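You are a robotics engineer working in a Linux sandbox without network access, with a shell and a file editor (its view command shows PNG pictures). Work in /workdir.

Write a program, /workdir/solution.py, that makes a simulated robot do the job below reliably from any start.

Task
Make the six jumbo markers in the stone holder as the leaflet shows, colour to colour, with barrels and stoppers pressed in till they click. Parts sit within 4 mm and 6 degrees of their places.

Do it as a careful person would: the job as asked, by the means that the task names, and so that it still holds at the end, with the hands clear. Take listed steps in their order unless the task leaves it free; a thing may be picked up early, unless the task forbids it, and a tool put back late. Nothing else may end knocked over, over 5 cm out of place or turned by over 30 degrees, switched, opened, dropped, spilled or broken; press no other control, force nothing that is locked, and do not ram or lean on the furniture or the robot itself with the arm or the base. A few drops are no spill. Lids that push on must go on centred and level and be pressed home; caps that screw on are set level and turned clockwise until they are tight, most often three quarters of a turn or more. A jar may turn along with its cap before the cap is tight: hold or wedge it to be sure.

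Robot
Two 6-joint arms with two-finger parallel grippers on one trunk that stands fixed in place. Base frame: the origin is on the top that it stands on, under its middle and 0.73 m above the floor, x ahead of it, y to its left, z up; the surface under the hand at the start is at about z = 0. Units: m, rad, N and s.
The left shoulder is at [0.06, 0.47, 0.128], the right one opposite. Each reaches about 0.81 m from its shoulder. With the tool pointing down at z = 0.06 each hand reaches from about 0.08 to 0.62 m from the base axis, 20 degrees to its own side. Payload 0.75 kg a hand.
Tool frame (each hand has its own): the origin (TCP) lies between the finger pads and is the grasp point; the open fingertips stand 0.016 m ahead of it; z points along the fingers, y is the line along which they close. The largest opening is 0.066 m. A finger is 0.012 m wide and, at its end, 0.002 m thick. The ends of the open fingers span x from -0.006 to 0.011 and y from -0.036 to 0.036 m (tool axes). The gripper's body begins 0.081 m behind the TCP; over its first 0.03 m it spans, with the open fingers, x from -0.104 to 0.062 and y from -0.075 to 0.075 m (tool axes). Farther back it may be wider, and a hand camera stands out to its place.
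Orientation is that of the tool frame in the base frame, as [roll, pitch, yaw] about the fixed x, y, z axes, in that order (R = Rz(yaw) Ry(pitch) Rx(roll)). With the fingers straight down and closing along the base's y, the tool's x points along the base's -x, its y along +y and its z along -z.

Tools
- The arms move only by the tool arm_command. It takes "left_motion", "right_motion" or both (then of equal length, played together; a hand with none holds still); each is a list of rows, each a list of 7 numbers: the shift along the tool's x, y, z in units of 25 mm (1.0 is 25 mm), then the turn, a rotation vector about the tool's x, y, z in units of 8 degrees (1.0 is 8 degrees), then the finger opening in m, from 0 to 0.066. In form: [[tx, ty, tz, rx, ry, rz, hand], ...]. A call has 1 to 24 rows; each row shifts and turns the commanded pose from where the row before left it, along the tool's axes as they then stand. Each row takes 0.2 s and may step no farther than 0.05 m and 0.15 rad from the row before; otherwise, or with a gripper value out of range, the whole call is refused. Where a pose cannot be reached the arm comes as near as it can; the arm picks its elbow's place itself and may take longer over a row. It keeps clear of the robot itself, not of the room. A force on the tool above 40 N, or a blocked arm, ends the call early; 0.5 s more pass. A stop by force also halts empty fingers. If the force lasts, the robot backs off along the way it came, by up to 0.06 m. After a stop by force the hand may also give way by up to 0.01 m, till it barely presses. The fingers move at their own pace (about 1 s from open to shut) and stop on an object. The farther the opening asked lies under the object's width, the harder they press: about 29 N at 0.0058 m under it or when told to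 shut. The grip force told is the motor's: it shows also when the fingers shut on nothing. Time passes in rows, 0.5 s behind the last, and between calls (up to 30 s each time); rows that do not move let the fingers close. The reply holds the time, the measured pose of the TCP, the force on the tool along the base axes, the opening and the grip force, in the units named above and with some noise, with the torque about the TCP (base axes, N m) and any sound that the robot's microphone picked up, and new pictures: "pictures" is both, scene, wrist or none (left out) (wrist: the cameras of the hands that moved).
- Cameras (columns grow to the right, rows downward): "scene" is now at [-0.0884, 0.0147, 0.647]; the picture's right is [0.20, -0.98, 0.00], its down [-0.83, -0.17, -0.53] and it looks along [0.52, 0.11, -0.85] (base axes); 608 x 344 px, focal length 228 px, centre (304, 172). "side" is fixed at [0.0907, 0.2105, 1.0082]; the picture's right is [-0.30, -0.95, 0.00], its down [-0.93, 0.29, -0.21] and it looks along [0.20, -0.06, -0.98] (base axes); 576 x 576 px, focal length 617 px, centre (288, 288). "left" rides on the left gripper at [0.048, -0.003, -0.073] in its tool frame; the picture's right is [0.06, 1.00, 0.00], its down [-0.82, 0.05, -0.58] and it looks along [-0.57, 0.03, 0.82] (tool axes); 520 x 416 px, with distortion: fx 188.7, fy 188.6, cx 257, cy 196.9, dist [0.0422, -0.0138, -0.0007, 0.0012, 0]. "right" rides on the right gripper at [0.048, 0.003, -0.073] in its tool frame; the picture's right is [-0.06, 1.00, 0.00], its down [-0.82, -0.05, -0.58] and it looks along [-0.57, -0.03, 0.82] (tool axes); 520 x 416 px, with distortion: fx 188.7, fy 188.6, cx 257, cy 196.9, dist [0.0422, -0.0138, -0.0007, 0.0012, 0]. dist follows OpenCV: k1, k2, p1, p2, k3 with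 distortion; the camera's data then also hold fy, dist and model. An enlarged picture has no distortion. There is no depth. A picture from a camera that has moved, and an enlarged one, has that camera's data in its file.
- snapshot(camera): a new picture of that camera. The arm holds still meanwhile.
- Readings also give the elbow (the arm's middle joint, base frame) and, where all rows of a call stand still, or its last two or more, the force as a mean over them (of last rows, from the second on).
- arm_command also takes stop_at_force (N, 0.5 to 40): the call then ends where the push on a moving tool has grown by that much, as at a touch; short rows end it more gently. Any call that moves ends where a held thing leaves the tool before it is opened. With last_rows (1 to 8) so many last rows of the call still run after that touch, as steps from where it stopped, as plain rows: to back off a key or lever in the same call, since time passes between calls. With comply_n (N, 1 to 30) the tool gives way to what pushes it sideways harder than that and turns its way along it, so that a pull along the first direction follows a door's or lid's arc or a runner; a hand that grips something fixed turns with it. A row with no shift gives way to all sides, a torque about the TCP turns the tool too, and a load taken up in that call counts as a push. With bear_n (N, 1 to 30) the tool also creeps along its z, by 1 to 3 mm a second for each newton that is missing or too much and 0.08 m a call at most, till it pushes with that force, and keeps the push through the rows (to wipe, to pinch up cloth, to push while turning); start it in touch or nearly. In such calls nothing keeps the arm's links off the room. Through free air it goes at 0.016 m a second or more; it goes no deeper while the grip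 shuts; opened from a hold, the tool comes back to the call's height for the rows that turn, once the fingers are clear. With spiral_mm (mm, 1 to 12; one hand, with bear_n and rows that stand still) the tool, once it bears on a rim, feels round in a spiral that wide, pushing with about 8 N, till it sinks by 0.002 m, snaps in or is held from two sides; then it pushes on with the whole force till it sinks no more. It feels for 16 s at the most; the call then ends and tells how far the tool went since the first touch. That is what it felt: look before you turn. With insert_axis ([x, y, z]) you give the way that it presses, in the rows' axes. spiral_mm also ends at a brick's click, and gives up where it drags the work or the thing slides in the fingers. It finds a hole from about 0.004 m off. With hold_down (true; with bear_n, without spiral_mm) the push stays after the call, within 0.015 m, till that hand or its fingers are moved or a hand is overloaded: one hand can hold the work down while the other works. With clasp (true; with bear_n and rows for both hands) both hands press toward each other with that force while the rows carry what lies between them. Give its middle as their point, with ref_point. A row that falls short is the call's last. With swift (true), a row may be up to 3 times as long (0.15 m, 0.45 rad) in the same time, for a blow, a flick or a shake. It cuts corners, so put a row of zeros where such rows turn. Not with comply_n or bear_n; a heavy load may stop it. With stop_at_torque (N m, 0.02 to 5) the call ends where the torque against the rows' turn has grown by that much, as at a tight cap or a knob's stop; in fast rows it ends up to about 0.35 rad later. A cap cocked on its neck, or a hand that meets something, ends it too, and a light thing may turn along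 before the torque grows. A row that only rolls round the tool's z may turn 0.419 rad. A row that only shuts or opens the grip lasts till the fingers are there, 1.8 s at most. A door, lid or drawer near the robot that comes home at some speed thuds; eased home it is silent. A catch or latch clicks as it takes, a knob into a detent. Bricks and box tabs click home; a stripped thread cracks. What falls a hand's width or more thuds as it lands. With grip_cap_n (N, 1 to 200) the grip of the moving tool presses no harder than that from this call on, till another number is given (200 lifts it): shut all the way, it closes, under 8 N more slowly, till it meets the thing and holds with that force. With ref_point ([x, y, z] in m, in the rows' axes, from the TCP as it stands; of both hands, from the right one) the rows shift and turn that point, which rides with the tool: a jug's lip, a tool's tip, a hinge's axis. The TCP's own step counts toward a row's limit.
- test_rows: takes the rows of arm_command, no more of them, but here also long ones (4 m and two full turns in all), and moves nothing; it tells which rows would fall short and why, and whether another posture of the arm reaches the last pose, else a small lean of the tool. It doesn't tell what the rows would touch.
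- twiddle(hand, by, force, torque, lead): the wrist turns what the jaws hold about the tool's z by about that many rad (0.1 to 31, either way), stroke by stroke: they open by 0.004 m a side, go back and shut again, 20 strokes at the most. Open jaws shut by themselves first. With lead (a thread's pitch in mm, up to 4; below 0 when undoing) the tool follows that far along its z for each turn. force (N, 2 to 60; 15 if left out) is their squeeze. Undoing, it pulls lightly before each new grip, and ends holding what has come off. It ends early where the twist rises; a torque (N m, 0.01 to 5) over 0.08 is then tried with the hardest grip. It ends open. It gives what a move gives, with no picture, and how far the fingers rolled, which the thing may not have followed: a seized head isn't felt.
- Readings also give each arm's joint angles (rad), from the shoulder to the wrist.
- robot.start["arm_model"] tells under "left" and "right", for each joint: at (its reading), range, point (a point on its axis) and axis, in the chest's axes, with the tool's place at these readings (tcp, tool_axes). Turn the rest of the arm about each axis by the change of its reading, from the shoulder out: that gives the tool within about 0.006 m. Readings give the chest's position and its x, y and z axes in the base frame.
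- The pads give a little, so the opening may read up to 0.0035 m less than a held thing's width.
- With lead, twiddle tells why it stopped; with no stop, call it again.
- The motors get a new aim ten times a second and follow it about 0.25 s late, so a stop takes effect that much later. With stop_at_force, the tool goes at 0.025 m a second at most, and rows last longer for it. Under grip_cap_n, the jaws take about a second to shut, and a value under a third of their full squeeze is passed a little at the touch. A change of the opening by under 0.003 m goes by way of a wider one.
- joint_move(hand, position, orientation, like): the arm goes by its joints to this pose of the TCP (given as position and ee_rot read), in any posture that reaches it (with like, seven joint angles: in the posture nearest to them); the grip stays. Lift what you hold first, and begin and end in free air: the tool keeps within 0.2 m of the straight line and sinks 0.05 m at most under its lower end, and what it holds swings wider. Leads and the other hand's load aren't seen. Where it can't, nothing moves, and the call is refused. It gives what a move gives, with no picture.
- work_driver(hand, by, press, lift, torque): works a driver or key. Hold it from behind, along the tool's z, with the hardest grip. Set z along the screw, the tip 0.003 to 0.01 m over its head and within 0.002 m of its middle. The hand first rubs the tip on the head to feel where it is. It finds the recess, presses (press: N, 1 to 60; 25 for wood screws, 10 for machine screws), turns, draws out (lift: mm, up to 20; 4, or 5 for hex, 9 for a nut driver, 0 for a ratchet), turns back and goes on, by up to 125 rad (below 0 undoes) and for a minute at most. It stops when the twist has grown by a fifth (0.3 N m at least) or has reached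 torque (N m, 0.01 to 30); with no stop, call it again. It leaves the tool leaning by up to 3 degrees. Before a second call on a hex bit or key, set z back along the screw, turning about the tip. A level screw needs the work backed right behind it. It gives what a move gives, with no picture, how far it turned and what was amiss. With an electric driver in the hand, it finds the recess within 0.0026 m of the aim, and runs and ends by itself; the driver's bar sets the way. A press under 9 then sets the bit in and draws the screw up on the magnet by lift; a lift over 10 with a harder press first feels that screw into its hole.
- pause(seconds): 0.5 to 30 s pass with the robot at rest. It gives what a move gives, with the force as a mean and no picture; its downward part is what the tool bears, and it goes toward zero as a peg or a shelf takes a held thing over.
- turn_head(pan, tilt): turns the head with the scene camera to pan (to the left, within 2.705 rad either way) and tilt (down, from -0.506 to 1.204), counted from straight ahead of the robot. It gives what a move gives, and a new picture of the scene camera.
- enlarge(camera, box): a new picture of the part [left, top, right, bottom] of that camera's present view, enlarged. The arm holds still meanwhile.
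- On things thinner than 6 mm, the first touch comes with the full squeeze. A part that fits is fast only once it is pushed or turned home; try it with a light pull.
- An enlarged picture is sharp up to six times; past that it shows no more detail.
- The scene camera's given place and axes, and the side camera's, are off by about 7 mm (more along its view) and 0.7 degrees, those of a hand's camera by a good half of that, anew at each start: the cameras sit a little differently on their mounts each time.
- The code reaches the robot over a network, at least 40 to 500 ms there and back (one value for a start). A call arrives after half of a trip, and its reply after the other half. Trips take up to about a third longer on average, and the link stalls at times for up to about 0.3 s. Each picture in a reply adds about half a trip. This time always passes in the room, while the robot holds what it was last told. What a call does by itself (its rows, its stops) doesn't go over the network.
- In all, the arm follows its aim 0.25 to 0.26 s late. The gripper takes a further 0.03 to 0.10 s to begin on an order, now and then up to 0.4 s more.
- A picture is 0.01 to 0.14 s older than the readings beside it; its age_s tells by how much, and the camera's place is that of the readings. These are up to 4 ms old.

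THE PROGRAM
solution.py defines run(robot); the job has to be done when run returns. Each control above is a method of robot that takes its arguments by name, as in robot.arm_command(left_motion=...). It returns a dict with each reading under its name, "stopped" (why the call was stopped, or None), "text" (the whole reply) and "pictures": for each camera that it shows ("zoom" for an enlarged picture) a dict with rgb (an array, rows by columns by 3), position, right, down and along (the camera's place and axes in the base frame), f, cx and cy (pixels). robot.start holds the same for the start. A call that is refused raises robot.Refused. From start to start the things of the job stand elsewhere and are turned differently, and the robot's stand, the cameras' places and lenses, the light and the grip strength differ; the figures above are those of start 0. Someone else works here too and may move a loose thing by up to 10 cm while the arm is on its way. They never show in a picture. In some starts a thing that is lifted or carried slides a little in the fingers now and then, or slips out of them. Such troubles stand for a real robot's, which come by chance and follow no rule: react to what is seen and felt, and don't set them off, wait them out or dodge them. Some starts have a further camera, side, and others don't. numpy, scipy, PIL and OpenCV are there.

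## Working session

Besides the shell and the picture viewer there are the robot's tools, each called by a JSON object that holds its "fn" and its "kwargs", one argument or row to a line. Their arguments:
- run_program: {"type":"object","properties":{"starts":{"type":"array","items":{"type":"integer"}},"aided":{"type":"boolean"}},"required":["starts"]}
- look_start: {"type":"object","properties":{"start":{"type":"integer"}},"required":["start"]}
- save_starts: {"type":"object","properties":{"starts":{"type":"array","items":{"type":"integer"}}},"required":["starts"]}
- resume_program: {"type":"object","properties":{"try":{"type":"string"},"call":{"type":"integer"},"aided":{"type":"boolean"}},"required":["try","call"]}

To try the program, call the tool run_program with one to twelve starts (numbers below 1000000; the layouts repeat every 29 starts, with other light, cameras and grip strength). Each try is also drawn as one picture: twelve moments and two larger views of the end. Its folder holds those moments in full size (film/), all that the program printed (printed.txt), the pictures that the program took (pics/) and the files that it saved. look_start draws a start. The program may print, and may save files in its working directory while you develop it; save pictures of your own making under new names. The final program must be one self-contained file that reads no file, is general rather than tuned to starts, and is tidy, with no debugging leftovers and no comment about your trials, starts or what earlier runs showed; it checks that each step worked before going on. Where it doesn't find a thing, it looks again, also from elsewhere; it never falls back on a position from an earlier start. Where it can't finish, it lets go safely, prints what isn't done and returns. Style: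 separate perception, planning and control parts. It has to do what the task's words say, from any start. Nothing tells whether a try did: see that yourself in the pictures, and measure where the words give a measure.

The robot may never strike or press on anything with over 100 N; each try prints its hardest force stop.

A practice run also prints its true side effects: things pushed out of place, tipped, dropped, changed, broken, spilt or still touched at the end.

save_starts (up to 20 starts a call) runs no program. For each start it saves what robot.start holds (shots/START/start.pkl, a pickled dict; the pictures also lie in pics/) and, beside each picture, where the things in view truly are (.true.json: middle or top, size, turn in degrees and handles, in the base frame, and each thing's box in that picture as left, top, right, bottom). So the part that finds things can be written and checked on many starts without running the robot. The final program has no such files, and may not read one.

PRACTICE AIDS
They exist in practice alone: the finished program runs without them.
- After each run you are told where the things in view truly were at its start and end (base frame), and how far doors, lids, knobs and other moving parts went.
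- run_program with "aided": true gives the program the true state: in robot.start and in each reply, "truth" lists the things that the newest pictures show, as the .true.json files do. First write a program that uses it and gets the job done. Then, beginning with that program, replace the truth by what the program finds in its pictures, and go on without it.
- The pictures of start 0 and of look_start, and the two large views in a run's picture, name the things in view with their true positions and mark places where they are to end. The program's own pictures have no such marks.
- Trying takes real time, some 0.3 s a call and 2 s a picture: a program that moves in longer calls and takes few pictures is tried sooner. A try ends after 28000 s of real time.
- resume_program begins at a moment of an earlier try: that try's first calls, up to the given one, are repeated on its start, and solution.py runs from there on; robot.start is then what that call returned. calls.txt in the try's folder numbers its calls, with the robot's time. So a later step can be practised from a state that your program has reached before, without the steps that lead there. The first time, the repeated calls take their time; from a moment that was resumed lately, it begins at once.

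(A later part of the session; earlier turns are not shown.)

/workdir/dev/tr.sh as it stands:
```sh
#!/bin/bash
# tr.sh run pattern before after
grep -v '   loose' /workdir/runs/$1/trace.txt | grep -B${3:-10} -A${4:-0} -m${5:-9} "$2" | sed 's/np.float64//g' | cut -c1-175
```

{"fn": "run_program", "kwargs": {
  "starts": [1035,1036,1037,1038,1039,1040,1041,1042,1043,1048,1051,1057]
}}

```text
start 1035: the program ran to its end; ended at 1065 s after 898 calls; force stops 0; side effects: none; picture: runs/019_start1035/film.png
truly, at the start (base frame, m): stone marker holder middle [0.285, 0.075, 0.02], turned -92.0 degrees; red ink core middle [0.325, -0.287, 0.047], turned -92.0 degrees; orange ink core middle [0.373, -0.289, 0.047], turned -92.0 degrees; yellow ink core middle [0.328, -0.191, 0.047], turned -92.0 degrees; green ink core middle [0.374, -0.241, 0.047], turned -92.0 degrees; blue ink core middle [0.327, -0.239, 0.047], turned -92.0 degrees; purple ink core middle [0.376, -0.193, 0.047], turned -92.0 degrees; red marker barrel middle [0.251, 0.323, 0.071], turned -99.0 degrees; red end stopper middle [0.272, -0.327, 0.011], turned -41.0 degrees; orange marker barrel middle [0.211, 0.378, 0.071], turned -99.0 degrees; orange end stopper middle [0.185, -0.113, 0.011], turned 80.0 degrees; yellow marker barrel middle [0.243, 0.276, 0.071], turned -99.0 degrees; yellow end stopper middle [0.447, -0.254, 0.011], turned -139.0 degrees; green marker barrel middle [0.195, 0.283, 0.071], turned -99.0 degrees; green end stopper middle [0.36, 0.013, 0.011], turned 62.0 degrees; blue marker barrel middle [0.258, 0.37, 0.071], turned -99.0 degrees
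truly, at the end (base frame, m): stone marker holder middle [0.285, 0.075, 0.02], turned -92.0 degrees; red ink core middle [0.289, 0.181, 0.087], turned -9.0 degrees; orange ink core middle [0.288, 0.138, 0.087], turned -123.0 degrees; yellow ink core middle [0.286, 0.095, 0.087], turned -6.0 degrees; green ink core middle [0.285, 0.055, 0.087], turned -91.0 degrees; blue ink core middle [0.283, 0.012, 0.087], turned -96.0 degrees; purple ink core middle [0.281, -0.03, 0.087], turned -90.0 degrees; red marker barrel middle [0.289, 0.181, 0.075], turned -140.0 degrees; red end stopper middle [0.29, 0.181, 0.142], turned -51.0 degrees; orange marker barrel middle [0.287, 0.138, 0.075], turned -24.0 degrees; orange end stopper middle [0.287, 0.138, 0.142], turned 99.0 degrees; yellow marker barrel middle [0.286, 0.096, 0.075], turned -30.0 degrees; yellow end stopper middle [0.286, 0.096, 0.142], turned -151.0 degrees; green marker barrel middle [0.284, 0.054, 0.075], turned -91.0 degrees; green end stopper middle [0.284, 0.053, 0.142], turned 103.0 degrees; blue marker barrel middle [0.282, 0.011, 0.075], turned -135.0 degrees
All six markers are made.

start 1036: the program ran to its end; ended at 1152 s after 833 calls; force stops 0; side effects: none; picture: runs/019_start1036/film.png
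truly, at the start (base frame, m): stone marker holder middle [0.25, 0.089, 0.02], turned 41.0 degrees; red ink core middle [0.347, -0.253, 0.047], turned -90.0 degrees; orange ink core middle [0.395, -0.253, 0.047], turned -90.0 degrees; yellow ink core middle [0.347, -0.157, 0.047], turned -90.0 degrees; green ink core middle [0.395, -0.205, 0.047], turned -90.0 degrees; blue ink core middle [0.347, -0.205, 0.047], turned -90.0 degrees; purple ink core middle [0.395, -0.157, 0.047], turned -90.0 degrees; red marker barrel middle [0.223, 0.337, 0.071], turned -68.0 degrees; red end stopper middle [0.398, -0.058, 0.011], turned -26.0 degrees; orange marker barrel middle [0.16, 0.364, 0.071], turned -68.0 degrees; orange end stopper middle [0.459, -0.284, 0.011], turned -18.0 degrees; yellow marker barrel middle [0.241, 0.293, 0.071], turned -68.0 degrees; yellow end stopper middle [0.421, -0.099, 0.011], turned 33.0 degrees; green marker barrel middle [0.196, 0.275, 0.071], turned -68.0 degrees; green end stopper middle [0.317, -0.117, 0.011], turned -136.0 degrees; blue marker barrel middle [0.205, 0.382, 0.071], turned -68.0 degrees
truly, at the end (base frame, m): stone marker holder middle [0.25, 0.089, 0.02], turned 41.0 degrees; red ink core middle [0.172, 0.021, 0.087], turned -77.0 degrees; orange ink core middle [0.203, 0.049, 0.087], turned -56.0 degrees; yellow ink core middle [0.234, 0.074, 0.087], turned -23.0 degrees; green ink core middle [0.266, 0.102, 0.087], turned -90.0 degrees; blue ink core middle [0.299, 0.13, 0.087], turned -111.0 degrees; purple ink core middle [0.329, 0.157, 0.087], turned -42.0 degrees; red marker barrel middle [0.171, 0.02, 0.075], turned -68.0 degrees; red end stopper middle [0.171, 0.02, 0.142], turned 25.0 degrees; orange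 marker barrel middle [0.202, 0.048, 0.075], turned -150.0 degrees; orange end stopper middle [0.203, 0.048, 0.142], turned 50.0 degrees; yellow marker barrel middle [0.234, 0.075, 0.075], turned -98.0 degrees; yellow end stopper middle [0.234, 0.074, 0.142], turned 2.0 degrees; green marker barrel middle [0.266, 0.102, 0.075], turned -103.0 degrees; green end stopper middle [0.267, 0.101, 0.142], turned -141.0 degrees; blue marker barrel middle [0.298, 0.131, 0.075], turned -125.0 degrees
All six markers are made.

start 1037: the program ran to its end; ended at 978 s after 934 calls; force stops 0; side effects: none; picture: runs/019_start1037/film.png
truly, at the start (base frame, m): stone marker holder middle [0.188, 0.072, 0.02], turned 113.0 degrees; red ink core middle [0.358, -0.239, 0.047], turned -91.0 degrees; orange ink core middle [0.406, -0.239, 0.047], turned -91.0 degrees; yellow ink core middle [0.359, -0.143, 0.047], turned -91.0 degrees; green ink core middle [0.406, -0.191, 0.047], turned -91.0 degrees; blue ink core middle [0.358, -0.191, 0.047], turned -91.0 degrees; purple ink core middle [0.407, -0.143, 0.047], turned -91.0 degrees; red marker barrel middle [0.246, 0.309, 0.071], turned -113.0 degrees; red end stopper middle [0.415, 0.021, 0.011], turned -80.0 degrees; orange marker barrel middle [0.22, 0.371, 0.071], turned -113.0 degrees; orange end stopper middle [0.475, -0.27, 0.011], turned -127.0 degrees; yellow marker barrel middle [0.227, 0.264, 0.071], turned -113.0 degrees; yellow end stopper middle [0.2, -0.125, 0.011], turned -153.0 degrees; green marker barrel middle [0.183, 0.283, 0.071], turned -113.0 degrees; green end stopper middle [0.34, -0.309, 0.011], turned -65.0 degrees; blue marker barrel middle [0.264, 0.353, 0.071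], turned -113.0 degrees
truly, at the end (base frame, m): stone marker holder middle [0.188, 0.072, 0.02], turned 113.0 degrees; red ink core middle [0.23, -0.024, 0.087], turned -80.0 degrees; orange ink core middle [0.213, 0.015, 0.087], turned -61.0 degrees; yellow ink core middle [0.196, 0.052, 0.087], turned -49.0 degrees; green ink core middle [0.178, 0.091, 0.087], turned -89.0 degrees; blue ink core middle [0.162, 0.13, 0.087], turned -68.0 degrees; purple ink core middle [0.146, 0.167, 0.087], turned -63.0 degrees; red marker barrel middle [0.23, -0.024, 0.075], turned -164.0 degrees; red end stopper middle [0.23, -0.024, 0.142], turned -99.0 degrees; orange marker barrel middle [0.213, 0.014, 0.075], turned -138.0 degrees; orange end stopper middle [0.213, 0.014, 0.142], turned -84.0 degrees; yellow marker barrel middle [0.196, 0.053, 0.075], turned -151.0 degrees; yellow end stopper middle [0.196, 0.052, 0.142], turned -69.0 degrees; green marker barrel middle [0.179, 0.091, 0.075], turned -165.0 degrees; green end stopper middle [0.178, 0.09, 0.142], turned -41.0 degrees; blue marker barrel middle [0.162, 0.131, 0.075], turned -152.0 degrees
All six markers are made.

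start 1038: the program ran to its end; ended at 980 s after 875 calls; force stops 0; side effects: none; picture: runs/019_start1038/film.png
truly, at the start (base frame, m): stone marker holder middle [0.216, 0.083, 0.02], turned 5.0 degrees; red ink core middle [0.308, -0.269, 0.047], turned -111.0 degrees; orange ink core middle [0.353, -0.287, 0.047], turned -111.0 degrees; yellow ink core middle [0.343, -0.18, 0.047], turned -111.0 degrees; green ink core middle [0.37, -0.242, 0.047], turned -111.0 degrees; blue ink core middle [0.326, -0.225, 0.047], turned -111.0 degrees; purple ink core middle [0.388, -0.197, 0.047], turned -111.0 degrees; red marker barrel middle [0.22, 0.279, 0.071], turned -119.0 degrees; red end stopper middle [0.334, -0.046, 0.011], turned 89.0 degrees; orange marker barrel middle [0.201, 0.344, 0.071], turned -119.0 degrees; orange end stopper middle [0.165, -0.005, 0.011], turned -27.0 degrees; yellow marker barrel middle [0.197, 0.237, 0.071], turned -119.0 degrees; yellow end stopper middle [0.325, -0.001, 0.011], turned -90.0 degrees; green marker barrel middle [0.155, 0.26, 0.071], turned -119.0 degrees; green end stopper middle [0.155, -0.219, 0.011], turned -58.0 degrees; blue marker barrel middle [0.243, 0.321, 0.071], turned -119.0 degrees
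truly, at the end (base frame, m): stone marker holder middle [0.216, 0.083, 0.02], turned 5.0 degrees; red ink core middle [0.11, 0.074, 0.087], turned -53.0 degrees; orange ink core middle [0.154, 0.078, 0.087], turned -43.0 degrees; yellow ink core middle [0.196, 0.083, 0.087], turned -36.0 degrees; green ink core middle [0.238, 0.085, 0.088], turned -114.0 degrees; blue ink core middle [0.278, 0.089, 0.087], turned -51.0 degrees; purple ink core middle [0.321, 0.092, 0.087], turned -50.0 degrees; red marker barrel middle [0.111, 0.074, 0.075], turned -179.0 degrees; red end stopper middle [0.111, 0.073, 0.142], turned 72.0 degrees; orange marker barrel middle [0.153, 0.078, 0.075], turned 165.0 degrees; orange end stopper middle [0.153, 0.079, 0.142], turned -46.0 degrees; yellow marker barrel middle [0.195, 0.082, 0.076], turned 156.0 degrees; yellow end stopper middle [0.195, 0.082, 0.142], turned -25.0 degrees; green marker barrel middle [0.237, 0.085, 0.076], turned -153.0 degrees; green end stopper middle [0.238, 0.085, 0.143], turned -63.0 degrees; blue marker barrel middle [0.279, 0.089, 0.075], turned 153.0 degrees
All six markers are made.

start 1039: the program ran to its end; ended at 1376 s after 1113 calls; force stops 0; side effects: none; picture: runs/019_start1039/film.png
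truly, at the start (base frame, m): stone marker holder middle [0.195, 0.139, 0.02], turned 164.0 degrees; red ink core middle [0.347, -0.153, 0.047], turned -90.0 degrees; orange ink core middle [0.395, -0.153, 0.047], turned -90.0 degrees; yellow ink core middle [0.347, -0.057, 0.047], turned -90.0 degrees; green ink core middle [0.395, -0.105, 0.047], turned -90.0 degrees; blue ink core middle [0.347, -0.105, 0.047], turned -90.0 degrees; purple ink core middle [0.395, -0.057, 0.047], turned -90.0 degrees; red marker barrel middle [0.294, 0.387, 0.071], turned -81.0 degrees; red end stopper middle [0.462, -0.175, 0.011], turned 168.0 degrees; orange marker barrel middle [0.239, 0.427, 0.071], turned -79.0 degrees; orange end stopper middle [0.284, 0.059, 0.01], turned -11.0 degrees; yellow marker barrel middle [0.301, 0.34, 0.071], turned -81.0 degrees; yellow end stopper middle [0.329, 0.017, 0.011], turned -24.0 degrees; green marker barrel middle [0.253, 0.332, 0.071], turned -81.0 degrees; green end stopper middle [0.286, -0.211, 0.011], turned 92.0 degrees; blue marker barrel middle [0.286, 0.435, 0.071], turned -81.0 degrees
truly, at the end (base frame, m): stone marker holder middle [0.195, 0.139, 0.02], turned 164.0 degrees; red ink core middle [0.297, 0.11, 0.087], turned -100.0 degrees; orange ink core middle [0.256, 0.122, 0.087], turned -15.0 degrees; yellow ink core middle [0.216, 0.133, 0.087], turned -95.0 degrees; green ink core middle [0.175, 0.145, 0.087], turned -83.0 degrees; blue ink core middle [0.136, 0.158, 0.087], turned -94.0 degrees; purple ink core middle [0.095, 0.167, 0.087], turned -100.0 degrees; red marker barrel middle [0.296, 0.11, 0.075], turned -152.0 degrees; red end stopper middle [0.296, 0.11, 0.142], turned -123.0 degrees; orange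 marker barrel middle [0.255, 0.122, 0.075], turned -122.0 degrees; orange end stopper middle [0.255, 0.122, 0.142], turned 117.0 degrees; yellow marker barrel middle [0.215, 0.133, 0.075], turned -141.0 degrees; yellow end stopper middle [0.215, 0.133, 0.142], turned -49.0 degrees; green marker barrel middle [0.175, 0.145, 0.075], turned -76.0 degrees; green end stopper middle [0.176, 0.146, 0.142], turned 64.0 degrees; blue marker barrel middle [0.135, 0.157, 0.075], turned -130.0 degrees
there is no way to take the orange stopper where it seems to be; looking again
there is no way to take the orange stopper where it seems to be; looking again
the right arm stopped: out of reach; looking again
the right arm stopped: out of reach; looking again
the right arm stopped: out of reach; looking again
the orange stopper is not where it was; looking again
All six markers are made.

start 1040: the program ran to its end; ended at 1327 s after 1066 calls; force stops 0; side effects: none; picture: runs/019_start1040/film.png
truly, at the start (base frame, m): stone marker holder middle [0.295, 0.176, 0.02], turned -73.0 degrees; red ink core middle [0.333, -0.201, 0.047], turned -89.0 degrees; orange ink core middle [0.381, -0.2, 0.047], turned -89.0 degrees; yellow ink core middle [0.331, -0.105, 0.047], turned -89.0 degrees; green ink core middle [0.38, -0.152, 0.047], turned -89.0 degrees; blue ink core middle [0.332, -0.153, 0.047], turned -89.0 degrees; purple ink core middle [0.379, -0.104, 0.047], turned -89.0 degrees; red marker barrel middle [0.322, 0.409, 0.071], turned -98.0 degrees; red end stopper middle [0.449, -0.085, 0.011], turned 120.0 degrees; orange marker barrel middle [0.281, 0.463, 0.071], turned -98.0 degrees; orange end stopper middle [0.318, 0.005, 0.011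], turned -90.0 degrees; yellow marker barrel middle [0.316, 0.362, 0.071], turned -98.0 degrees; yellow end stopper middle [0.205, -0.046, 0.011], turned -113.0 degrees; green marker barrel middle [0.268, 0.368, 0.071], turned -98.0 degrees; green end stopper middle [0.449, -0.212, 0.009], turned -98.0 degrees; blue marker barrel middle [0.329, 0.457, 0.071], turned -98.0 degrees
truly, at the end (base frame, m): stone marker holder middle [0.295, 0.176, 0.02], turned -73.0 degrees; red ink core middle [0.266, 0.277, 0.087], turned -52.0 degrees; orange ink core middle [0.276, 0.237, 0.087], turned -55.0 degrees; yellow ink core middle [0.288, 0.196, 0.087], turned -80.0 degrees; green ink core middle [0.301, 0.156, 0.087], turned 176.0 degrees; blue ink core middle [0.313, 0.116, 0.087], turned -25.0 degrees; purple ink core middle [0.325, 0.076, 0.087], turned -40.0 degrees; red marker barrel middle [0.264, 0.276, 0.075], turned -126.0 degrees; red end stopper middle [0.264, 0.276, 0.142], turned 136.0 degrees; orange marker barrel middle [0.277, 0.236, 0.075], turned -175.0 degrees; orange end stopper middle [0.277, 0.236, 0.142], turned 172.0 degrees; yellow marker barrel middle [0.289, 0.196, 0.075], turned -137.0 degrees; yellow end stopper middle [0.288, 0.195, 0.142], turned -89.0 degrees; green marker barrel middle [0.301, 0.155, 0.075], turned 165.0 degrees; green end stopper middle [0.301, 0.155, 0.142], turned 10.0 degrees; blue marker barrel middle [0.313, 0.116, 0.075], turned 168.0 degrees
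All six markers are made.

start 1041: the program ran to its end; ended at 1357 s after 978 calls; force stops 0; side effects: none; picture: runs/019_start1041/film.png
truly, at the start (base frame, m): stone marker holder middle [0.173, 0.182, 0.02], turned 148.0 degrees; red ink core middle [0.348, -0.122, 0.047], turned -84.0 degrees; orange ink core middle [0.395, -0.118, 0.047], turned -84.0 degrees; yellow ink core middle [0.338, -0.027, 0.047], turned -84.0 degrees; green ink core middle [0.391, -0.07, 0.047], turned -84.0 degrees; blue ink core middle [0.343, -0.074, 0.047], turned -84.0 degrees; purple ink core middle [0.386, -0.022, 0.047], turned -84.0 degrees; red marker barrel middle [0.406, 0.329, 0.071], turned -85.0 degrees; red end stopper middle [0.414, 0.045, 0.011], turned -43.0 degrees; orange marker barrel middle [0.354, 0.373, 0.071], turned -85.0 degrees; orange end stopper middle [0.367, 0.121, 0.011], turned 104.0 degrees; yellow marker barrel middle [0.411, 0.282, 0.071], turned -85.0 degrees; yellow end stopper middle [0.46, -0.163, 0.011], turned -51.0 degrees; green marker barrel middle [0.363, 0.277, 0.071], turned -85.0 degrees; green end stopper middle [0.18, 0.046, 0.011], turned 77.0 degrees; blue marker barrel middle [0.402, 0.377, 0.071], turned -85.0 degrees
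truly, at the end (base frame, m): stone marker holder middle [0.173, 0.181, 0.02], turned 148.0 degrees; red ink core middle [0.263, 0.124, 0.087], turned -140.0 degrees; orange ink core middle [0.227, 0.148, 0.087], turned -101.0 degrees; yellow ink core middle [0.191, 0.17, 0.087], turned -98.0 degrees; green ink core middle [0.156, 0.191, 0.087], turned -75.0 degrees; blue ink core middle [0.118, 0.214, 0.087], turned -102.0 degrees; purple ink core middle [0.082, 0.235, 0.087], turned -105.0 degrees; red marker barrel middle [0.262, 0.126, 0.075], turned -142.0 degrees; red end stopper middle [0.262, 0.125, 0.142], turned -46.0 degrees; orange marker barrel middle [0.227, 0.148, 0.075], turned -120.0 degrees; orange end stopper middle [0.227, 0.148, 0.142], turned 124.0 degrees; yellow marker barrel middle [0.191, 0.171, 0.075], turned -126.0 degrees; yellow end stopper middle [0.192, 0.171, 0.142], turned -71.0 degrees; green marker barrel middle [0.155, 0.192, 0.075], turned -89.0 degrees; green end stopper middle [0.155, 0.192, 0.142], turned 95.0 degrees; blue marker barrel middle [0.119, 0.214, 0.075], turned -140.0 degrees
All six markers are made.

start 1042: the program ran to its end; ended at 1431 s after 942 calls; force stops 0; side effects: none; picture: runs/019_start1042/film.png
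truly, at the start (base frame, m): stone marker holder middle [0.136, 0.221, 0.02], turned -157.0 degrees; red ink core middle [0.346, -0.164, 0.047], turned -93.0 degrees; orange ink core middle [0.393, -0.167, 0.047], turned -93.0 degrees; yellow ink core middle [0.35, -0.069, 0.047], turned -93.0 degrees; green ink core middle [0.396, -0.119, 0.047], turned -93.0 degrees; blue ink core middle [0.348, -0.116, 0.047], turned -93.0 degrees; purple ink core middle [0.398, -0.071, 0.047], turned -93.0 degrees; red marker barrel middle [0.332, 0.41, 0.071], turned -119.0 degrees; red end stopper middle [0.354, -0.002, 0.011], turned -31.0 degrees; orange marker barrel middle [0.314, 0.475, 0.071], turned -119.0 degrees; orange end stopper middle [0.407, 0.218, 0.011], turned -55.0 degrees; yellow marker barrel middle [0.308, 0.368, 0.071], turned -119.0 degrees; yellow end stopper middle [0.275, 0.073, 0.011], turned -66.0 degrees; green marker barrel middle [0.267, 0.392, 0.071], turned -119.0 degrees; green end stopper middle [0.196, -0.145, 0.011], turned -93.0 degrees; blue marker barrel middle [0.355, 0.452, 0.071], turned -119.0 degrees
truly, at the end (base frame, m): stone marker holder middle [0.136, 0.22, 0.02], turned -157.0 degrees; red ink core middle [0.234, 0.259, 0.087], turned -56.0 degrees; orange ink core middle [0.193, 0.244, 0.087], turned -64.0 degrees; yellow ink core middle [0.156, 0.227, 0.087], turned -87.0 degrees; green ink core middle [0.116, 0.211, 0.087], turned -109.0 degrees; blue ink core middle [0.079, 0.196, 0.087], turned -127.0 degrees; purple ink core middle [0.039, 0.178, 0.087], turned -118.0 degrees; red marker barrel middle [0.233, 0.26, 0.075], turned -140.0 degrees; red end stopper middle [0.234, 0.26, 0.142], turned -41.0 degrees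; orange marker barrel middle [0.194, 0.244, 0.075], turned -109.0 degrees; orange end stopper middle [0.195, 0.244, 0.142], turned -117.0 degrees; yellow marker barrel middle [0.155, 0.228, 0.075], turned -110.0 degrees; yellow end stopper middle [0.156, 0.228, 0.142], turned -78.0 degrees; green marker barrel middle [0.117, 0.212, 0.075], turned -145.0 degrees; green end stopper middle [0.117, 0.211, 0.142], turned -109.0 degrees; blue marker barrel middle [0.078, 0.196, 0.075], turned -135.0 degrees
All six markers are made.

start 1043: the program ran to its end; ended at 1038 s after 981 calls; force stops 0; side effects: none; picture: runs/019_start1043/film.png
truly, at the start (base frame, m): stone marker holder middle [0.183, 0.022, 0.02], turned -86.0 degrees; red ink core middle [0.316, -0.303, 0.047], turned -87.0 degrees; orange ink core middle [0.364, -0.301, 0.047], turned -87.0 degrees; yellow ink core middle [0.311, -0.207, 0.047], turned -87.0 degrees; green ink core middle [0.361, -0.253, 0.047], turned -87.0 degrees; blue ink core middle [0.313, -0.255, 0.047], turned -87.0 degrees; purple ink core middle [0.359, -0.205, 0.047], turned -87.0 degrees; red marker barrel middle [0.228, 0.256, 0.071], turned -117.0 degrees; red end stopper middle [0.463, -0.333, 0.011], turned 45.0 degrees; orange marker barrel middle [0.207, 0.321, 0.071], turned -117.0 degrees; orange end stopper middle [0.43, 0.056, 0.011], turned -85.0 degrees; yellow marker barrel middle [0.206, 0.213, 0.071], turned -117.0 degrees; yellow end stopper middle [0.366, -0.129, 0.011], turned -19.0 degrees; green marker barrel middle [0.163, 0.235, 0.071], turned -117.0 degrees; green end stopper middle [0.181, -0.245, 0.011], turned -44.0 degrees; blue marker barrel middle [0.25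, 0.299, 0.071], turned -117.0 degrees
truly, at the end (base frame, m): stone marker holder middle [0.183, 0.022, 0.02], turned -86.0 degrees; red ink core middle [0.176, 0.126, 0.087], turned 2.0 degrees; orange ink core middle [0.179, 0.084, 0.087], turned -74.0 degrees; yellow ink core middle [0.182, 0.043, 0.087], turned -27.0 degrees; green ink core middle [0.184, 0.001, 0.087], turned -70.0 degrees; blue ink core middle [0.186, -0.041, 0.087], turned -82.0 degrees; purple ink core middle [0.191, -0.084, 0.087], turned -29.0 degrees; red marker barrel middle [0.176, 0.127, 0.075], turned -156.0 degrees; red end stopper middle [0.176, 0.127, 0.142], turned 63.0 degrees; orange marker barrel middle [0.179, 0.085, 0.075], turned -10.0 degrees; orange end stopper middle [0.179, 0.084, 0.142], turned -103.0 degrees; yellow marker barrel middle [0.181, 0.043, 0.075], turned -132.0 degrees; yellow end stopper middle [0.181, 0.043, 0.142], turned -21.0 degrees; green marker barrel middle [0.184, 0.001, 0.075], turned -79.0 degrees; green end stopper middle [0.184, 0.002, 0.142], turned 23.0 degrees; blue marker barrel middle [0.187, -0.041, 0.075], turned -180.0 degrees
All six markers are made.

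start 1048: the program ran to its end; ended at 1184 s after 869 calls; force stops 0; side effects: none; picture: runs/019_start1048/film.png
truly, at the start (base frame, m): stone marker holder middle [0.206, 0.028, 0.02], turned -28.0 degrees; red ink core middle [0.36, -0.309, 0.047], turned -90.0 degrees; orange ink core middle [0.408, -0.309, 0.047], turned -90.0 degrees; yellow ink core middle [0.36, -0.213, 0.047], turned -90.0 degrees; green ink core middle [0.408, -0.261, 0.047], turned -90.0 degrees; blue ink core middle [0.36, -0.261, 0.047], turned -90.0 degrees; purple ink core middle [0.408, -0.213, 0.047], turned -90.0 degrees; red marker barrel middle [0.37, 0.239, 0.071], turned -121.0 degrees; red end stopper middle [0.459, -0.295, 0.011], turned 90.0 degrees; orange marker barrel middle [0.353, 0.305, 0.071], turned -121.0 degrees; orange end stopper middle [0.375, -0.125, 0.011], turned -41.0 degrees; yellow marker barrel middle [0.346, 0.198, 0.071], turned -121.0 degrees; yellow end stopper middle [0.475, -0.247, 0.011], turned 48.0 degrees; green marker barrel middle [0.305, 0.222, 0.071], turned -121.0 degrees; green end stopper middle [0.389, -0.045, 0.011], turned 0.0 degrees; blue marker barrel middle [0.395, 0.28, 0.071], turned -121.0 degrees
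truly, at the end (base frame, m): stone marker holder middle [0.206, 0.028, 0.02], turned -28.0 degrees; red ink core middle [0.113, 0.077, 0.087], turned -41.0 degrees; orange ink core middle [0.15, 0.058, 0.087], turned -51.0 degrees; yellow ink core middle [0.187, 0.038, 0.087], turned -52.0 degrees; green ink core middle [0.225, 0.019, 0.087], turned -77.0 degrees; blue ink core middle [0.262, 0.0, 0.087], turned -79.0 degrees; purple ink core middle [0.3, -0.02, 0.087], turned -75.0 degrees; red marker barrel middle [0.113, 0.078, 0.075], turned -170.0 degrees; red end stopper middle [0.113, 0.078, 0.142], turned 157.0 degrees; orange marker barrel middle [0.15, 0.058, 0.075], turned 133.0 degrees; orange end stopper middle [0.15, 0.058, 0.142], turned -61.0 degrees; yellow marker barrel middle [0.187, 0.038, 0.075], turned 123.0 degrees; yellow end stopper middle [0.187, 0.038, 0.142], turned 133.0 degrees; green marker barrel middle [0.225, 0.018, 0.075], turned 119.0 degrees; green end stopper middle [0.225, 0.018, 0.142], turned 20.0 degrees; blue marker barrel middle [0.261, -0.001, 0.075], turned -140.0 degrees
All six markers are made.

start 1051: the program ran to its end; ended at 1097 s after 935 calls; force stops 0; side effects: none; picture: runs/019_start1051/film.png
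truly, at the start (base frame, m): stone marker holder middle [0.168, 0.159, 0.02], turned -49.0 degrees; red ink core middle [0.349, -0.162, 0.047], turned -93.0 degrees; orange ink core middle [0.397, -0.165, 0.047], turned -93.0 degrees; yellow ink core middle [0.355, -0.066, 0.047], turned -93.0 degrees; green ink core middle [0.4, -0.117, 0.047], turned -93.0 degrees; blue ink core middle [0.352, -0.114, 0.047], turned -93.0 degrees; purple ink core middle [0.403, -0.069, 0.047], turned -93.0 degrees; red marker barrel middle [0.393, 0.322, 0.071], turned -82.0 degrees; red end stopper middle [0.23, -0.006, 0.011], turned 151.0 degrees; orange marker barrel middle [0.339, 0.362, 0.071], turned -82.0 degrees; orange end stopper middle [0.199, -0.15, 0.011], turned 6.0 degrees; yellow marker barrel middle [0.4, 0.274, 0.071], turned -82.0 degrees; yellow end stopper middle [0.334, -0.202, 0.011], turned -23.0 degrees; green marker barrel middle [0.353, 0.267, 0.071], turned -82.0 degrees; green end stopper middle [0.203, -0.072, 0.011], turned -56.0 degrees; blue marker barrel middle [0.386, 0.369, 0.071], turned -82.0 degrees
truly, at the end (base frame, m): stone marker holder middle [0.168, 0.159, 0.02], turned -49.0 degrees; red ink core middle [0.1, 0.239, 0.087], turned -54.0 degrees; orange ink core middle [0.126, 0.207, 0.087], turned -116.0 degrees; yellow ink core middle [0.156, 0.176, 0.087], turned -108.0 degrees; green ink core middle [0.181, 0.143, 0.087], turned -90.0 degrees; blue ink core middle [0.21, 0.112, 0.087], turned -100.0 degrees; purple ink core middle [0.236, 0.08, 0.087], turned -110.0 degrees; red marker barrel middle [0.1, 0.238, 0.075], turned -173.0 degrees; red end stopper middle [0.1, 0.238, 0.142], turned 79.0 degrees; orange marker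 barrel middle [0.126, 0.207, 0.075], turned -125.0 degrees; orange end stopper middle [0.126, 0.208, 0.142], turned -120.0 degrees; yellow marker barrel middle [0.154, 0.176, 0.075], turned -149.0 degrees; yellow end stopper middle [0.155, 0.177, 0.142], turned -19.0 degrees; green marker barrel middle [0.182, 0.143, 0.075], turned -88.0 degrees; green end stopper middle [0.182, 0.143, 0.142], turned -85.0 degrees; blue marker barrel middle [0.209, 0.111, 0.075], turned -135.0 degrees
the blue stopper is not where it was; looking again
All six markers are made.

start 1057: the program ran to its end; ended at 983 s after 857 calls; force stops 0; side effects: none; picture: runs/019_start1057/film.png
truly, at the start (base frame, m): stone marker holder middle [0.195, 0.065, 0.02], turned 104.0 degrees; red ink core middle [0.288, -0.283, 0.047], turned -102.0 degrees; orange ink core middle [0.335, -0.292, 0.047], turned -102.0 degrees; yellow ink core middle [0.307, -0.189, 0.047], turned -102.0 degrees; green ink core middle [0.345, -0.245, 0.047], turned -102.0 degrees; blue ink core middle [0.298, -0.236, 0.047], turned -102.0 degrees; purple ink core middle [0.354, -0.198, 0.047], turned -102.0 degrees; red marker barrel middle [0.231, 0.32, 0.071], turned -116.0 degrees; red end stopper middle [0.367, 0.019, 0.011], turned 26.0 degrees; orange marker barrel middle [0.209, 0.384, 0.071], turned -116.0 degrees; orange end stopper middle [0.18, -0.301, 0.011], turned 138.0 degrees; yellow marker barrel middle [0.211, 0.277, 0.071], turned -116.0 degrees; yellow end stopper middle [0.464, -0.265, 0.011], turned -85.0 degrees; green marker barrel middle [0.167, 0.297, 0.071], turned -116.0 degrees; green end stopper middle [0.369, -0.025, 0.011], turned -56.0 degrees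; blue marker barrel middle [0.252, 0.363, 0.071], turned -116.0 degrees
truly, at the end (base frame, m): stone marker holder middle [0.195, 0.065, 0.02], turned 104.0 degrees; red ink core middle [0.221, -0.036, 0.087], turned -38.0 degrees; orange ink core middle [0.209, 0.005, 0.087], turned -86.0 degrees; yellow ink core middle [0.199, 0.046, 0.087], turned -118.0 degrees; green ink core middle [0.189, 0.084, 0.087], turned -101.0 degrees; blue ink core middle [0.18, 0.126, 0.087], turned -100.0 degrees; purple ink core middle [0.17, 0.168, 0.087], turned -88.0 degrees; red marker barrel middle [0.22, -0.036, 0.075], turned -155.0 degrees; red end stopper middle [0.22, -0.036, 0.142], turned 30.0 degrees; orange marker barrel middle [0.21, 0.005, 0.075], turned -130.0 degrees; orange end stopper middle [0.21, 0.006, 0.142], turned 158.0 degrees; yellow marker barrel middle [0.2, 0.045, 0.075], turned -144.0 degrees; yellow end stopper middle [0.2, 0.044, 0.142], turned -55.0 degrees; green marker barrel middle [0.19, 0.085, 0.075], turned -166.0 degrees; green end stopper middle [0.189, 0.085, 0.142], turned -69.0 degrees; blue marker barrel middle [0.18, 0.126, 0.075], turned -157.0 degrees
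All six markers are made.
```

```bash
cd /workdir && python3 dev/summ.py $(cd runs; ls -d 019_*) | sed 's/ d[0-9]* f/ f/g' | grep -v '^   ink' | cut -c1-260
```

```text
019_start1035
   barr re:s f12 z140.6 | or:s f8 z140.8 | ye:s f8 z140.7 | gr:s f14 z140.6 | bl:s f12 z140.7 | pu:s f8 z140.6
   stop re:s f5 z152.3 | or:s f4 z152.9 r1 | ye:s f3 z152.5 | gr:s f3 z152.2 | bl:sPsPs f11 z152.5 | pu:s f7 z152.2
    #338 relay red ink
019_start1036
   barr re:s f10 z140.7 | or:s f12 z140.8 | ye:s f8 z140.7 | gr:s f10 z140.6 | bl:s f12 z140.6 | pu:s f10 z140.8
   stop re:s f5 z152.6 | or:s f6 z152.7 r1 | ye:s f4 z152.4 | gr:s f9 z152.5 | bl:s f5 z152.1 | pu:s f2 z152.6
    #707 REPLAN take
019_start1037
   barr re:s f14 z140.7 | or:s f11 z141.0 | ye:s f10 z141.1 | gr:s f10 z140.6 | bl:s f12 z140.8 | pu:s f18 z140.8
   stop re:s f4 z152.1 | or:s f4 z152.6 r1 | ye:s f1 z153.4 | gr:s f18 z152.2 r1 | bl:s f9 z152.7 | pu:s f2 z152.8
    #815 REPLAN put
019_start1038
   barr re:s f9 z140.2 | or:s f9 z140.6 | ye:s f7 z140.9 | gr:s f10 z140.7 | bl:s f10 z140.4 | pu:s f14 z140.2
   stop re:s f5 z151.7 | or:s f4 z152.0 | ye:s f4 z153.2 r1 | gr:s f4 z152.4 | bl:sPs f12 z152.5 | pu:s f8 z152.1
    #667 REPLAN put; #746 REPLAN take
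019_start1039
   barr re:s f12 z140.5 | or:s f7 z140.8 | ye:s f12 z140.7 | gr:s f12 z140.6 | bl:s f18 z140.5 | pu:s f14 z140.5
   stop re:s f11 z152.4 | ye:s f4 z152.2 | gr:s f8 z151.7 r3 | bl:sPsPs f4 z152.1 | pu:s f3 z152.0 r1 | or:s f5 z152.6 r3
    #628 NOWAY orange stopper [0.29 0.07 0.01] [0.16 0.99 0.  ]; #628 SEEK orange stopper [0.28 0.06 0.01]; #636 NOWAY orange stopper [0.29 0.07 0.01] [0.16 0.99 0.  ]; #636 SEEK orange stopper [0.28 0.06 0.01]; #647 REPLAN take; #667 relay orange stopper; #69
019_start1040
   barr re:s f11 z140.4 | or:s f8 z140.6 | ye:s f10 z140.8 | gr:s f9 z140.5 | bl:s f15 z140.3 | pu:s f12 z140.3
   stop re:s f7 z152.1 | or:s f13 z151.8 | ye:s f4 z152.4 | gr:s f22 z152.0 r1 | bl:s f5 z151.9 r1 | pu:s f6 z151.4 r1
    #324 relay red ink; #416 relay orange ink; #558 relay green ink; #872 relay green stopper; #901 REPLAN take
019_start1041
   barr re:s f12 z140.6 | or:s f12 z140.9 | ye:s f14 z141.0 | gr:s f13 z140.7 | bl:s f11 z140.7 | pu:s f9 z140.6
   stop re:s f6 z151.7 | or:s f5 z152.8 | ye:s f3 z152.2 r1 | gr:s f6 z151.8 | bl:s f6 z152.2 r1 | pu:s f4 z152.3
    #324 relay red ink; #830 relay blue stopper; #916 relay purple stopper
019_start1042
   barr re:s f9 z140.8 | or:s f10 z140.8 | ye:s f16 z140.9 | gr:s f12 z140.7 | bl:s f16 z140.9 | pu:s f13 z140.9
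   stop re:s f8 z152.6 | or:s f5 z152.5 | ye:s f9 z152.3 | gr:s f4 z152.3 | bl:s f4 z152.7 r3 | pu:s f8 z152.6 r1
    #323 relay red ink; #415 relay orange ink
019_start1043
   barr re:s f8 z140.5 | or:s f10 z140.7 | ye:s f13 z140.8 | gr:s f13 z140.6 | bl:s f8 z140.5 | pu:s f11 z140.7 r1
   stop re:s f4 z151.9 | or:s f5 z152.3 | ye:s f6 z152.9 | gr:s f5 z151.4 | bl:s f10 z152.2 r1 | pu:s f11 z152.3
    #819 REPLAN put; #863 REPLAN put; #907 REPLAN put
019_start1048
   barr re:s f10 z140.4 | or:s f12 z140.9 r1 | ye:s f13 z140.9 | gr:s f12 z140.4 | bl:s f8 z140.7 | pu:s f10 z140.6
   stop re:s f3 z152.3 | or:s f5 z152.6 | ye:s f5 z152.1 r1 | gr:s f4 z152.1 | bl:s f4 z152.3 | pu:s f5 z152.4 r2
    #608 REPLAN take; #613 REPLAN take
019_start1051
   barr re:s f11 z140.8 | or:s f8 z141.0 | ye:s f14 z141.0 | gr:s f12 z140.7 | bl:s f14 z140.9 | pu:s f7 z140.7
   stop re:s f8 z152.7 r1 | or:s f0 z153.2 | ye:s f7 z152.7 | gr:s f3 z152.3 | bl:s f2 z153.0 r1 | pu:s f4 z152.5 r1
    #323 relay red ink; #840 TROUBLE the blue stopper is not where it was 
019_start1057
   barr re:s f12 z140.6 | or:s f12 z140.9 | ye:s f8 z140.9 | gr:s f8 z140.6 | bl:s f13 z140.8 | pu:s f14 z140.8
   stop re:s f5 z152.3 | or:s f13 z152.9 r1 | ye:s f5 z153.1 r1 | gr:s f2 z151.6 | bl:s f6 z152.2 r1 | pu:s f6 z152.5
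    
```

```bash
cd /workdir && grep -v '   loose\|  block\|  offset' runs/019_start1039/trace.txt | awk '/^NOWAY/{f=1} f' | awk '/^TAKE yellow/{exit} {print}' | grep -v '^      \[.*\]  $' | cut -c1-330 | head -70
```

```text
NOWAY orange stopper [0.29 0.07 0.01] [0.16 0.99 0.  ]
SEEK orange stopper [0.28 0.06 0.01]
  LOOK #633 left span 0.016
    locate holder 464 0.89 [-0.56  0.27  0.03] [-0.17  0.06 -0.43] 1
  bore orange barrel 33 33
  LOOK #636 left span 0.016
    locate holder 320 0.89 [-0.88 -0.95  0.49] [-0.09 -0.01 -0.43] 1
  found orange stopper 0.81 [0.81, 0.8, 0.48, 0.42, 0.42]
NOWAY orange stopper [0.29 0.07 0.01] [0.16 0.99 0.  ]
SEEK orange stopper [0.28 0.06 0.01]
  LOOK #639 left span 0.016
    locate holder 491 0.88 [-0.45  0.04  0.19] [-0.12 -0.01 -0.37] 1
  bore orange barrel 35 35
  LOOK #642 left span 0.016
    locate holder 312 0.88 [-0.84 -0.96  0.62] [-0.01 -0.08 -0.39] 1
  found orange stopper 0.85 [0.85, 0.81, 0.81, 0.42, 0.35]
TAKE orange stopper right 1.9 [0.28 0.06 0.02] [-0.  0.  1.]
  LOOK #647 right span 0.016
    locate holder 141 0.99 [-1.51 -1.63 -0.85] [ 0.1  -0.02 -0.62] 1
  found orange stopper 0.91 [0.91, 0.91, 0.91, 0.91, 0.83, 0.83, 0.83, 0.6]
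REPLAN take
TAKE orange stopper right 23.4 [0.29 0.07 0.01] [0.2  0.98 0.  ]
  LOOK #649 right span 0.016
    locate holder 108 1.0 [-2.26 -2.04  0.24] [ 0.05 -0.03 -0.85] 1
  found orange stopper 0.91 [0.91, 0.91, 0.91, 0.79, 0.79, 0.77, 0.71, 0.65]
  LOOK #652 right span 0.006
    locate holder 92 0.98 [ 0.74 -0.26 -0.38] [0.04 0.16 0.09] 1
    measure orange stopper 73 0.91 [-0.05 -0.12  0.15] [0.2  0.98 0.01]
  eased [-1.  1.] 0.10903541554346244 -3.909803411993004
  lowered 0 [-0.08  0.56  0.58]
  LOOK #657 right span 0.006
    locate holder 68 0.99 [ 0.59  0.03 -0.1 ] [-0.09  0.07  0.14] 1
    measure orange stopper 67 0.88 [ 0.12 -0.08 -0.11] [0.21 0.98 0.01]
  lowered 0 [ 0.68 -0.09  1.21]
  took orange stopper [-7.49  1.35 13.65] 125.42844789458782 [-0.81  0.1   0.58]
PUT orange stopper right 1.7 [ 0.14 -0.11  0.01]
  LOOK #672 right span 0.016
    held kept orange stopper 43 0.98 [-7.43  0.03 13.42] 126.61 [ 9.42 -0.48  0.9 ]
  LOOK #675 right span 0.016
    held kept orange stopper 43 0.98 [-7.37  0.14 13.32] 126.54 [ 9.5  -0.53  0.82]
  lowered 0 [0.59 0.12 0.76]
TAKE orange stopper right 2.1 [ 0.14 -0.11  0.01] [-1.  0.  0.]
      [r #692 t=815.4 n=8 p=[-57.6 -68.2 391.7] e=[  1.41  40.84 101.33] a=16.0 f=[ 6.3 -8.1 -7.3] w=33.9]  right hand out of reach, approached as far as the arm can: row 5 (row 5: the arm would meet the robot's body; short by 0.023 m and 0.035 rad)
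TROUBLE the right arm stopped: out of reach 
SURVEY #701
  found orange stopper 0.92 [0.93, 0.9, 0.75, 0.63, 0.45, 0.45, 0.44, 0.41]
  found yellow stopper 1.03 [1.03, 0.79, 0.74, 0.69, 0.5]
  found green stopper 1.04 [1.04, 0.72, 0.66, 0.56, 0.5]
  found blue stopper 0.95 [0.95, 0.72, 0.69, 0.66, 0.6]
  found purple stopper 1.01 [1.01, 0.75, 0.72, 0.72, 0.71, 0.68, 0.65, 0.63]
TAKE orange stopper right 4.2 [ 0.14 -0.11  0.01] [-1. -0. -0.]
      [r #705 t=848.0 n=7 p=[-42.8 -71.1 399.4] e=[  6.57  37.14 124.58] a=15.6 f=[ 0.7 -1.2  0.9] w=33.9]  right hand out of reach, approached as far as the arm can: row 3 (row 3: the arm would meet the robot's body; short by 0.004 m and 0.0 rad)
TROUBLE the right arm stopped: out of reach 
SURVEY #714
  found orange stopper 0.9 [0.9, 0.9, 0.72, 0.69, 0.45, 0.45, 0.44, 0.44]
  found yellow stopper 1.03 [1.03, 0.76, 0.57, 0.5, 0.5]
  found green stopper 1.04 [1.04, 0.72, 0.72, 0.59, 0.47]
  found blue stopper 0.95 [0.95, 0.75, 0.72, 0.66, 0.56]
  found purple stopper 1.01 [1.01, 0.77, 0.72, 0.7, 0.69, 0.68, 0.65, 0.6]
TAKE orange stopper right 6.1 [ 0.14 -0.11  0.01] [-1.   -0.01 -0.  ]
      [r #718 t=881.6 n=7 p=[-44.5 -69.  403. ] e=[  4.76  40.08 128.09] a=15.6 f=[ 2.3 -2.8 -1.5] w=33.9]  right hand out of reach, approached as far as the arm can: row 3 (row 3: the arm would meet the robot's body; short by 0.007 m and 0.0 rad)
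TROUBLE the right arm stopped: out of reach 
SURVEY #727
  found orange stopper 0.92 [0.93, 0.9, 0.69, 0.6, 0.45, 0.45, 0.44, 0.41]
  found yellow stopper 1.03 [1.03, 0.76, 0.76, 0.5, 0.47]
  found green stopper 1.04 [1.04, 0.72, 0.65, 0.59, 0.47]
  found blue stopper 0.92 [0.93, 0.75, 0.75, 0.69, 0.59]
  found purple stopper 1.01 [1.01, 0.81, 0.71, 0.68, 0.66, 0.66, 0.64, 0.6]
TAKE orange stopper right 6.8 [ 0.14 -0.11  0.01] [-1.   -0.01 -0.  ]
  LOOK #730 right span 0.016
```

```bash
cd /workdir && dev/tr.sh 019_start1035 "SEATED blue stopper" 32 0 1 | cut -c1-140
```

```text
  depth 8.3 push 2.8 tip [-0.23 -0.84 -8.32] top [-0.45 -0.82 -8.32]
      [l #842 t=995.6 n=1 p=[281.6   5.4 153.9] e=[ 1.45 -0.8  10.19] a=1.8 f=[ 0.9 -2.9 10.6] w=17.7]  
  depth 8.2 push 8.0 tip [-0.01 -2.61 -8.2 ] top [-0.24 -2.38 -8.2 ]
      [l #843 t=996.5 n=1 p=[280.8   5.6 153.3] e=[ 0.59 -2.81 12.51] a=2.2 f=[ 1.5 -0.8  8.9] w=17.7]  heard: snap
  depth 8.8 push 6.3 tip [-0.84 -2.36 -8.8 ] top [-1.05 -2.17 -8.8 ]
      [l #844 t=997.7 n=3 p=[280.6   5.6 153.4] e=[1.49 2.57 5.77] a=0.9 f=[-0.1  2.7  4.7] w=17.7]  heard: pop
  depth 8.7 push 2.1 tip [-1.13 -2.38 -8.7 ] top [-1.27 -2.17 -8.7 ]
      [l #845 t=998.5 n=1 p=[281.    4.9 153.8] e=[1.34 0.77 9.17] a=1.1 f=[-1.5  1.   6. ] w=17.7]  
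  depth 8.3 push 3.4 tip [-0.68 -3.18 -8.29] top [-0.85 -2.89 -8.3 ]
      [l #846 t=999.4 n=1 p=[281.3   3.9 153.5] e=[ 1.01 -2.93 11.85] a=1.8 f=[ 1.5 -3.9 11.1] w=17.7]  
  depth 8.6 push 8.5 tip [-0.44 -4.48 -8.57] top [-0.57 -3.95 -8.58]
      [l #847 t=1000.2 n=1 p=[280.7   5.7 153.4] e=[ 0.   -4.92 14.65] a=2.5 f=[ 1.5 -4.4 12.8] w=17.7]  
  depth 8.7 push 10.2 tip [-1.02 -2.71 -8.66] top [-1.18 -2.16 -8.67]
      [l #848 t=1001.0 n=1 p=[280.5   7.3 153. ] e=[-1.06 -5.54 17.11] a=2.9 f=[ 1.6 -3.  13.3] w=17.7]  heard: snap
  depth 9.1 push 10.7 tip [-1.28 -1.   -9.08] top [-1.39 -0.54 -9.08]
      [l #849 t=1002.5 n=4 p=[280.4   7.2 153.3] e=[1.41 2.53 6.04] a=0.7 f=[-3.7  6.8  3.9] w=17.7]  heard: pop
  depth 8.8 push 1.3 tip [-1.47 -1.07 -8.78] top [-1.51 -0.63 -8.79]
      [l #850 t=1003.3 n=1 p=[280.7   6.7 153.5] e=[1.01 1.63 9.24] a=0.9 f=[-1.1  3.5  6.1] w=17.7]  
  depth 8.6 push 3.5 tip [-1.13 -1.68 -8.57] top [-1.2  -1.16 -8.58]
      [l #851 t=1004.3 n=1 p=[281.1   5.2 153.5] e=[ 0.42 -1.12 12.22] a=1.5 f=[-0.7  0.4  8.7] w=17.7]  
  depth 8.6 push 6.1 tip [-0.67 -3.37 -8.55] top [-0.79 -2.7  -8.56]
      [l #852 t=1005.2 n=1 p=[281.    5.2 153.3] e=[-0.26 -3.86 14.96] a=2.3 f=[ 0.1 -2.  11.7] w=17.7]  
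  depth 8.8 push 9.1 tip [-0.84 -3.53 -8.73] top [-0.9  -2.73 -8.75]
      [l #853 t=1006.0 n=1 p=[280.5   6.3 153.3] e=[-1.45 -5.64 17.82] a=3.0 f=[-0.8 -1.6 13.5] w=17.7]  heard: snap
  depth 8.8 push 10.9 tip [-1.35 -2.37 -8.74] top [-1.4  -1.62 -8.76]
      [l #854 t=1007.5 n=4 p=[280.3   6.6 152.9] e=[1.21 2.92 5.6 ] a=0.6 f=[-0.4  1.9  4.4] w=17.7]  
      [l #855 t=1008.5 n=1 p=[280.7   6.1 150.8] e=[1.61 2.42 3.5 ] a=0.6 f=[-0.5  0.   2.7] w=33.7]  
      [l #856 t=1009.4 n=1 p=[278.7   7.  175.6] e=[ -0.39   3.32 -14.51] a=1.2 f=[ 1.1 -0.4 -2.3] w=33.7]  
  LOOK #857 left span 0.006
    locate holder 256 0.88 [0.58 0.05 1.96] [-0.15  0.   -0.04] 1
  offset left [ 7.99 10.46  7.28] [ 3.02 -2.65 -7.02]
    measure blue stopper 44 0.9 [-1.13 -1.81  0.02] [-0.   -0.01  1.  ]
  SEATED blue stopper [ 65.51  -0.56 152.51] [ 0.01 -0.    1.  ]
```

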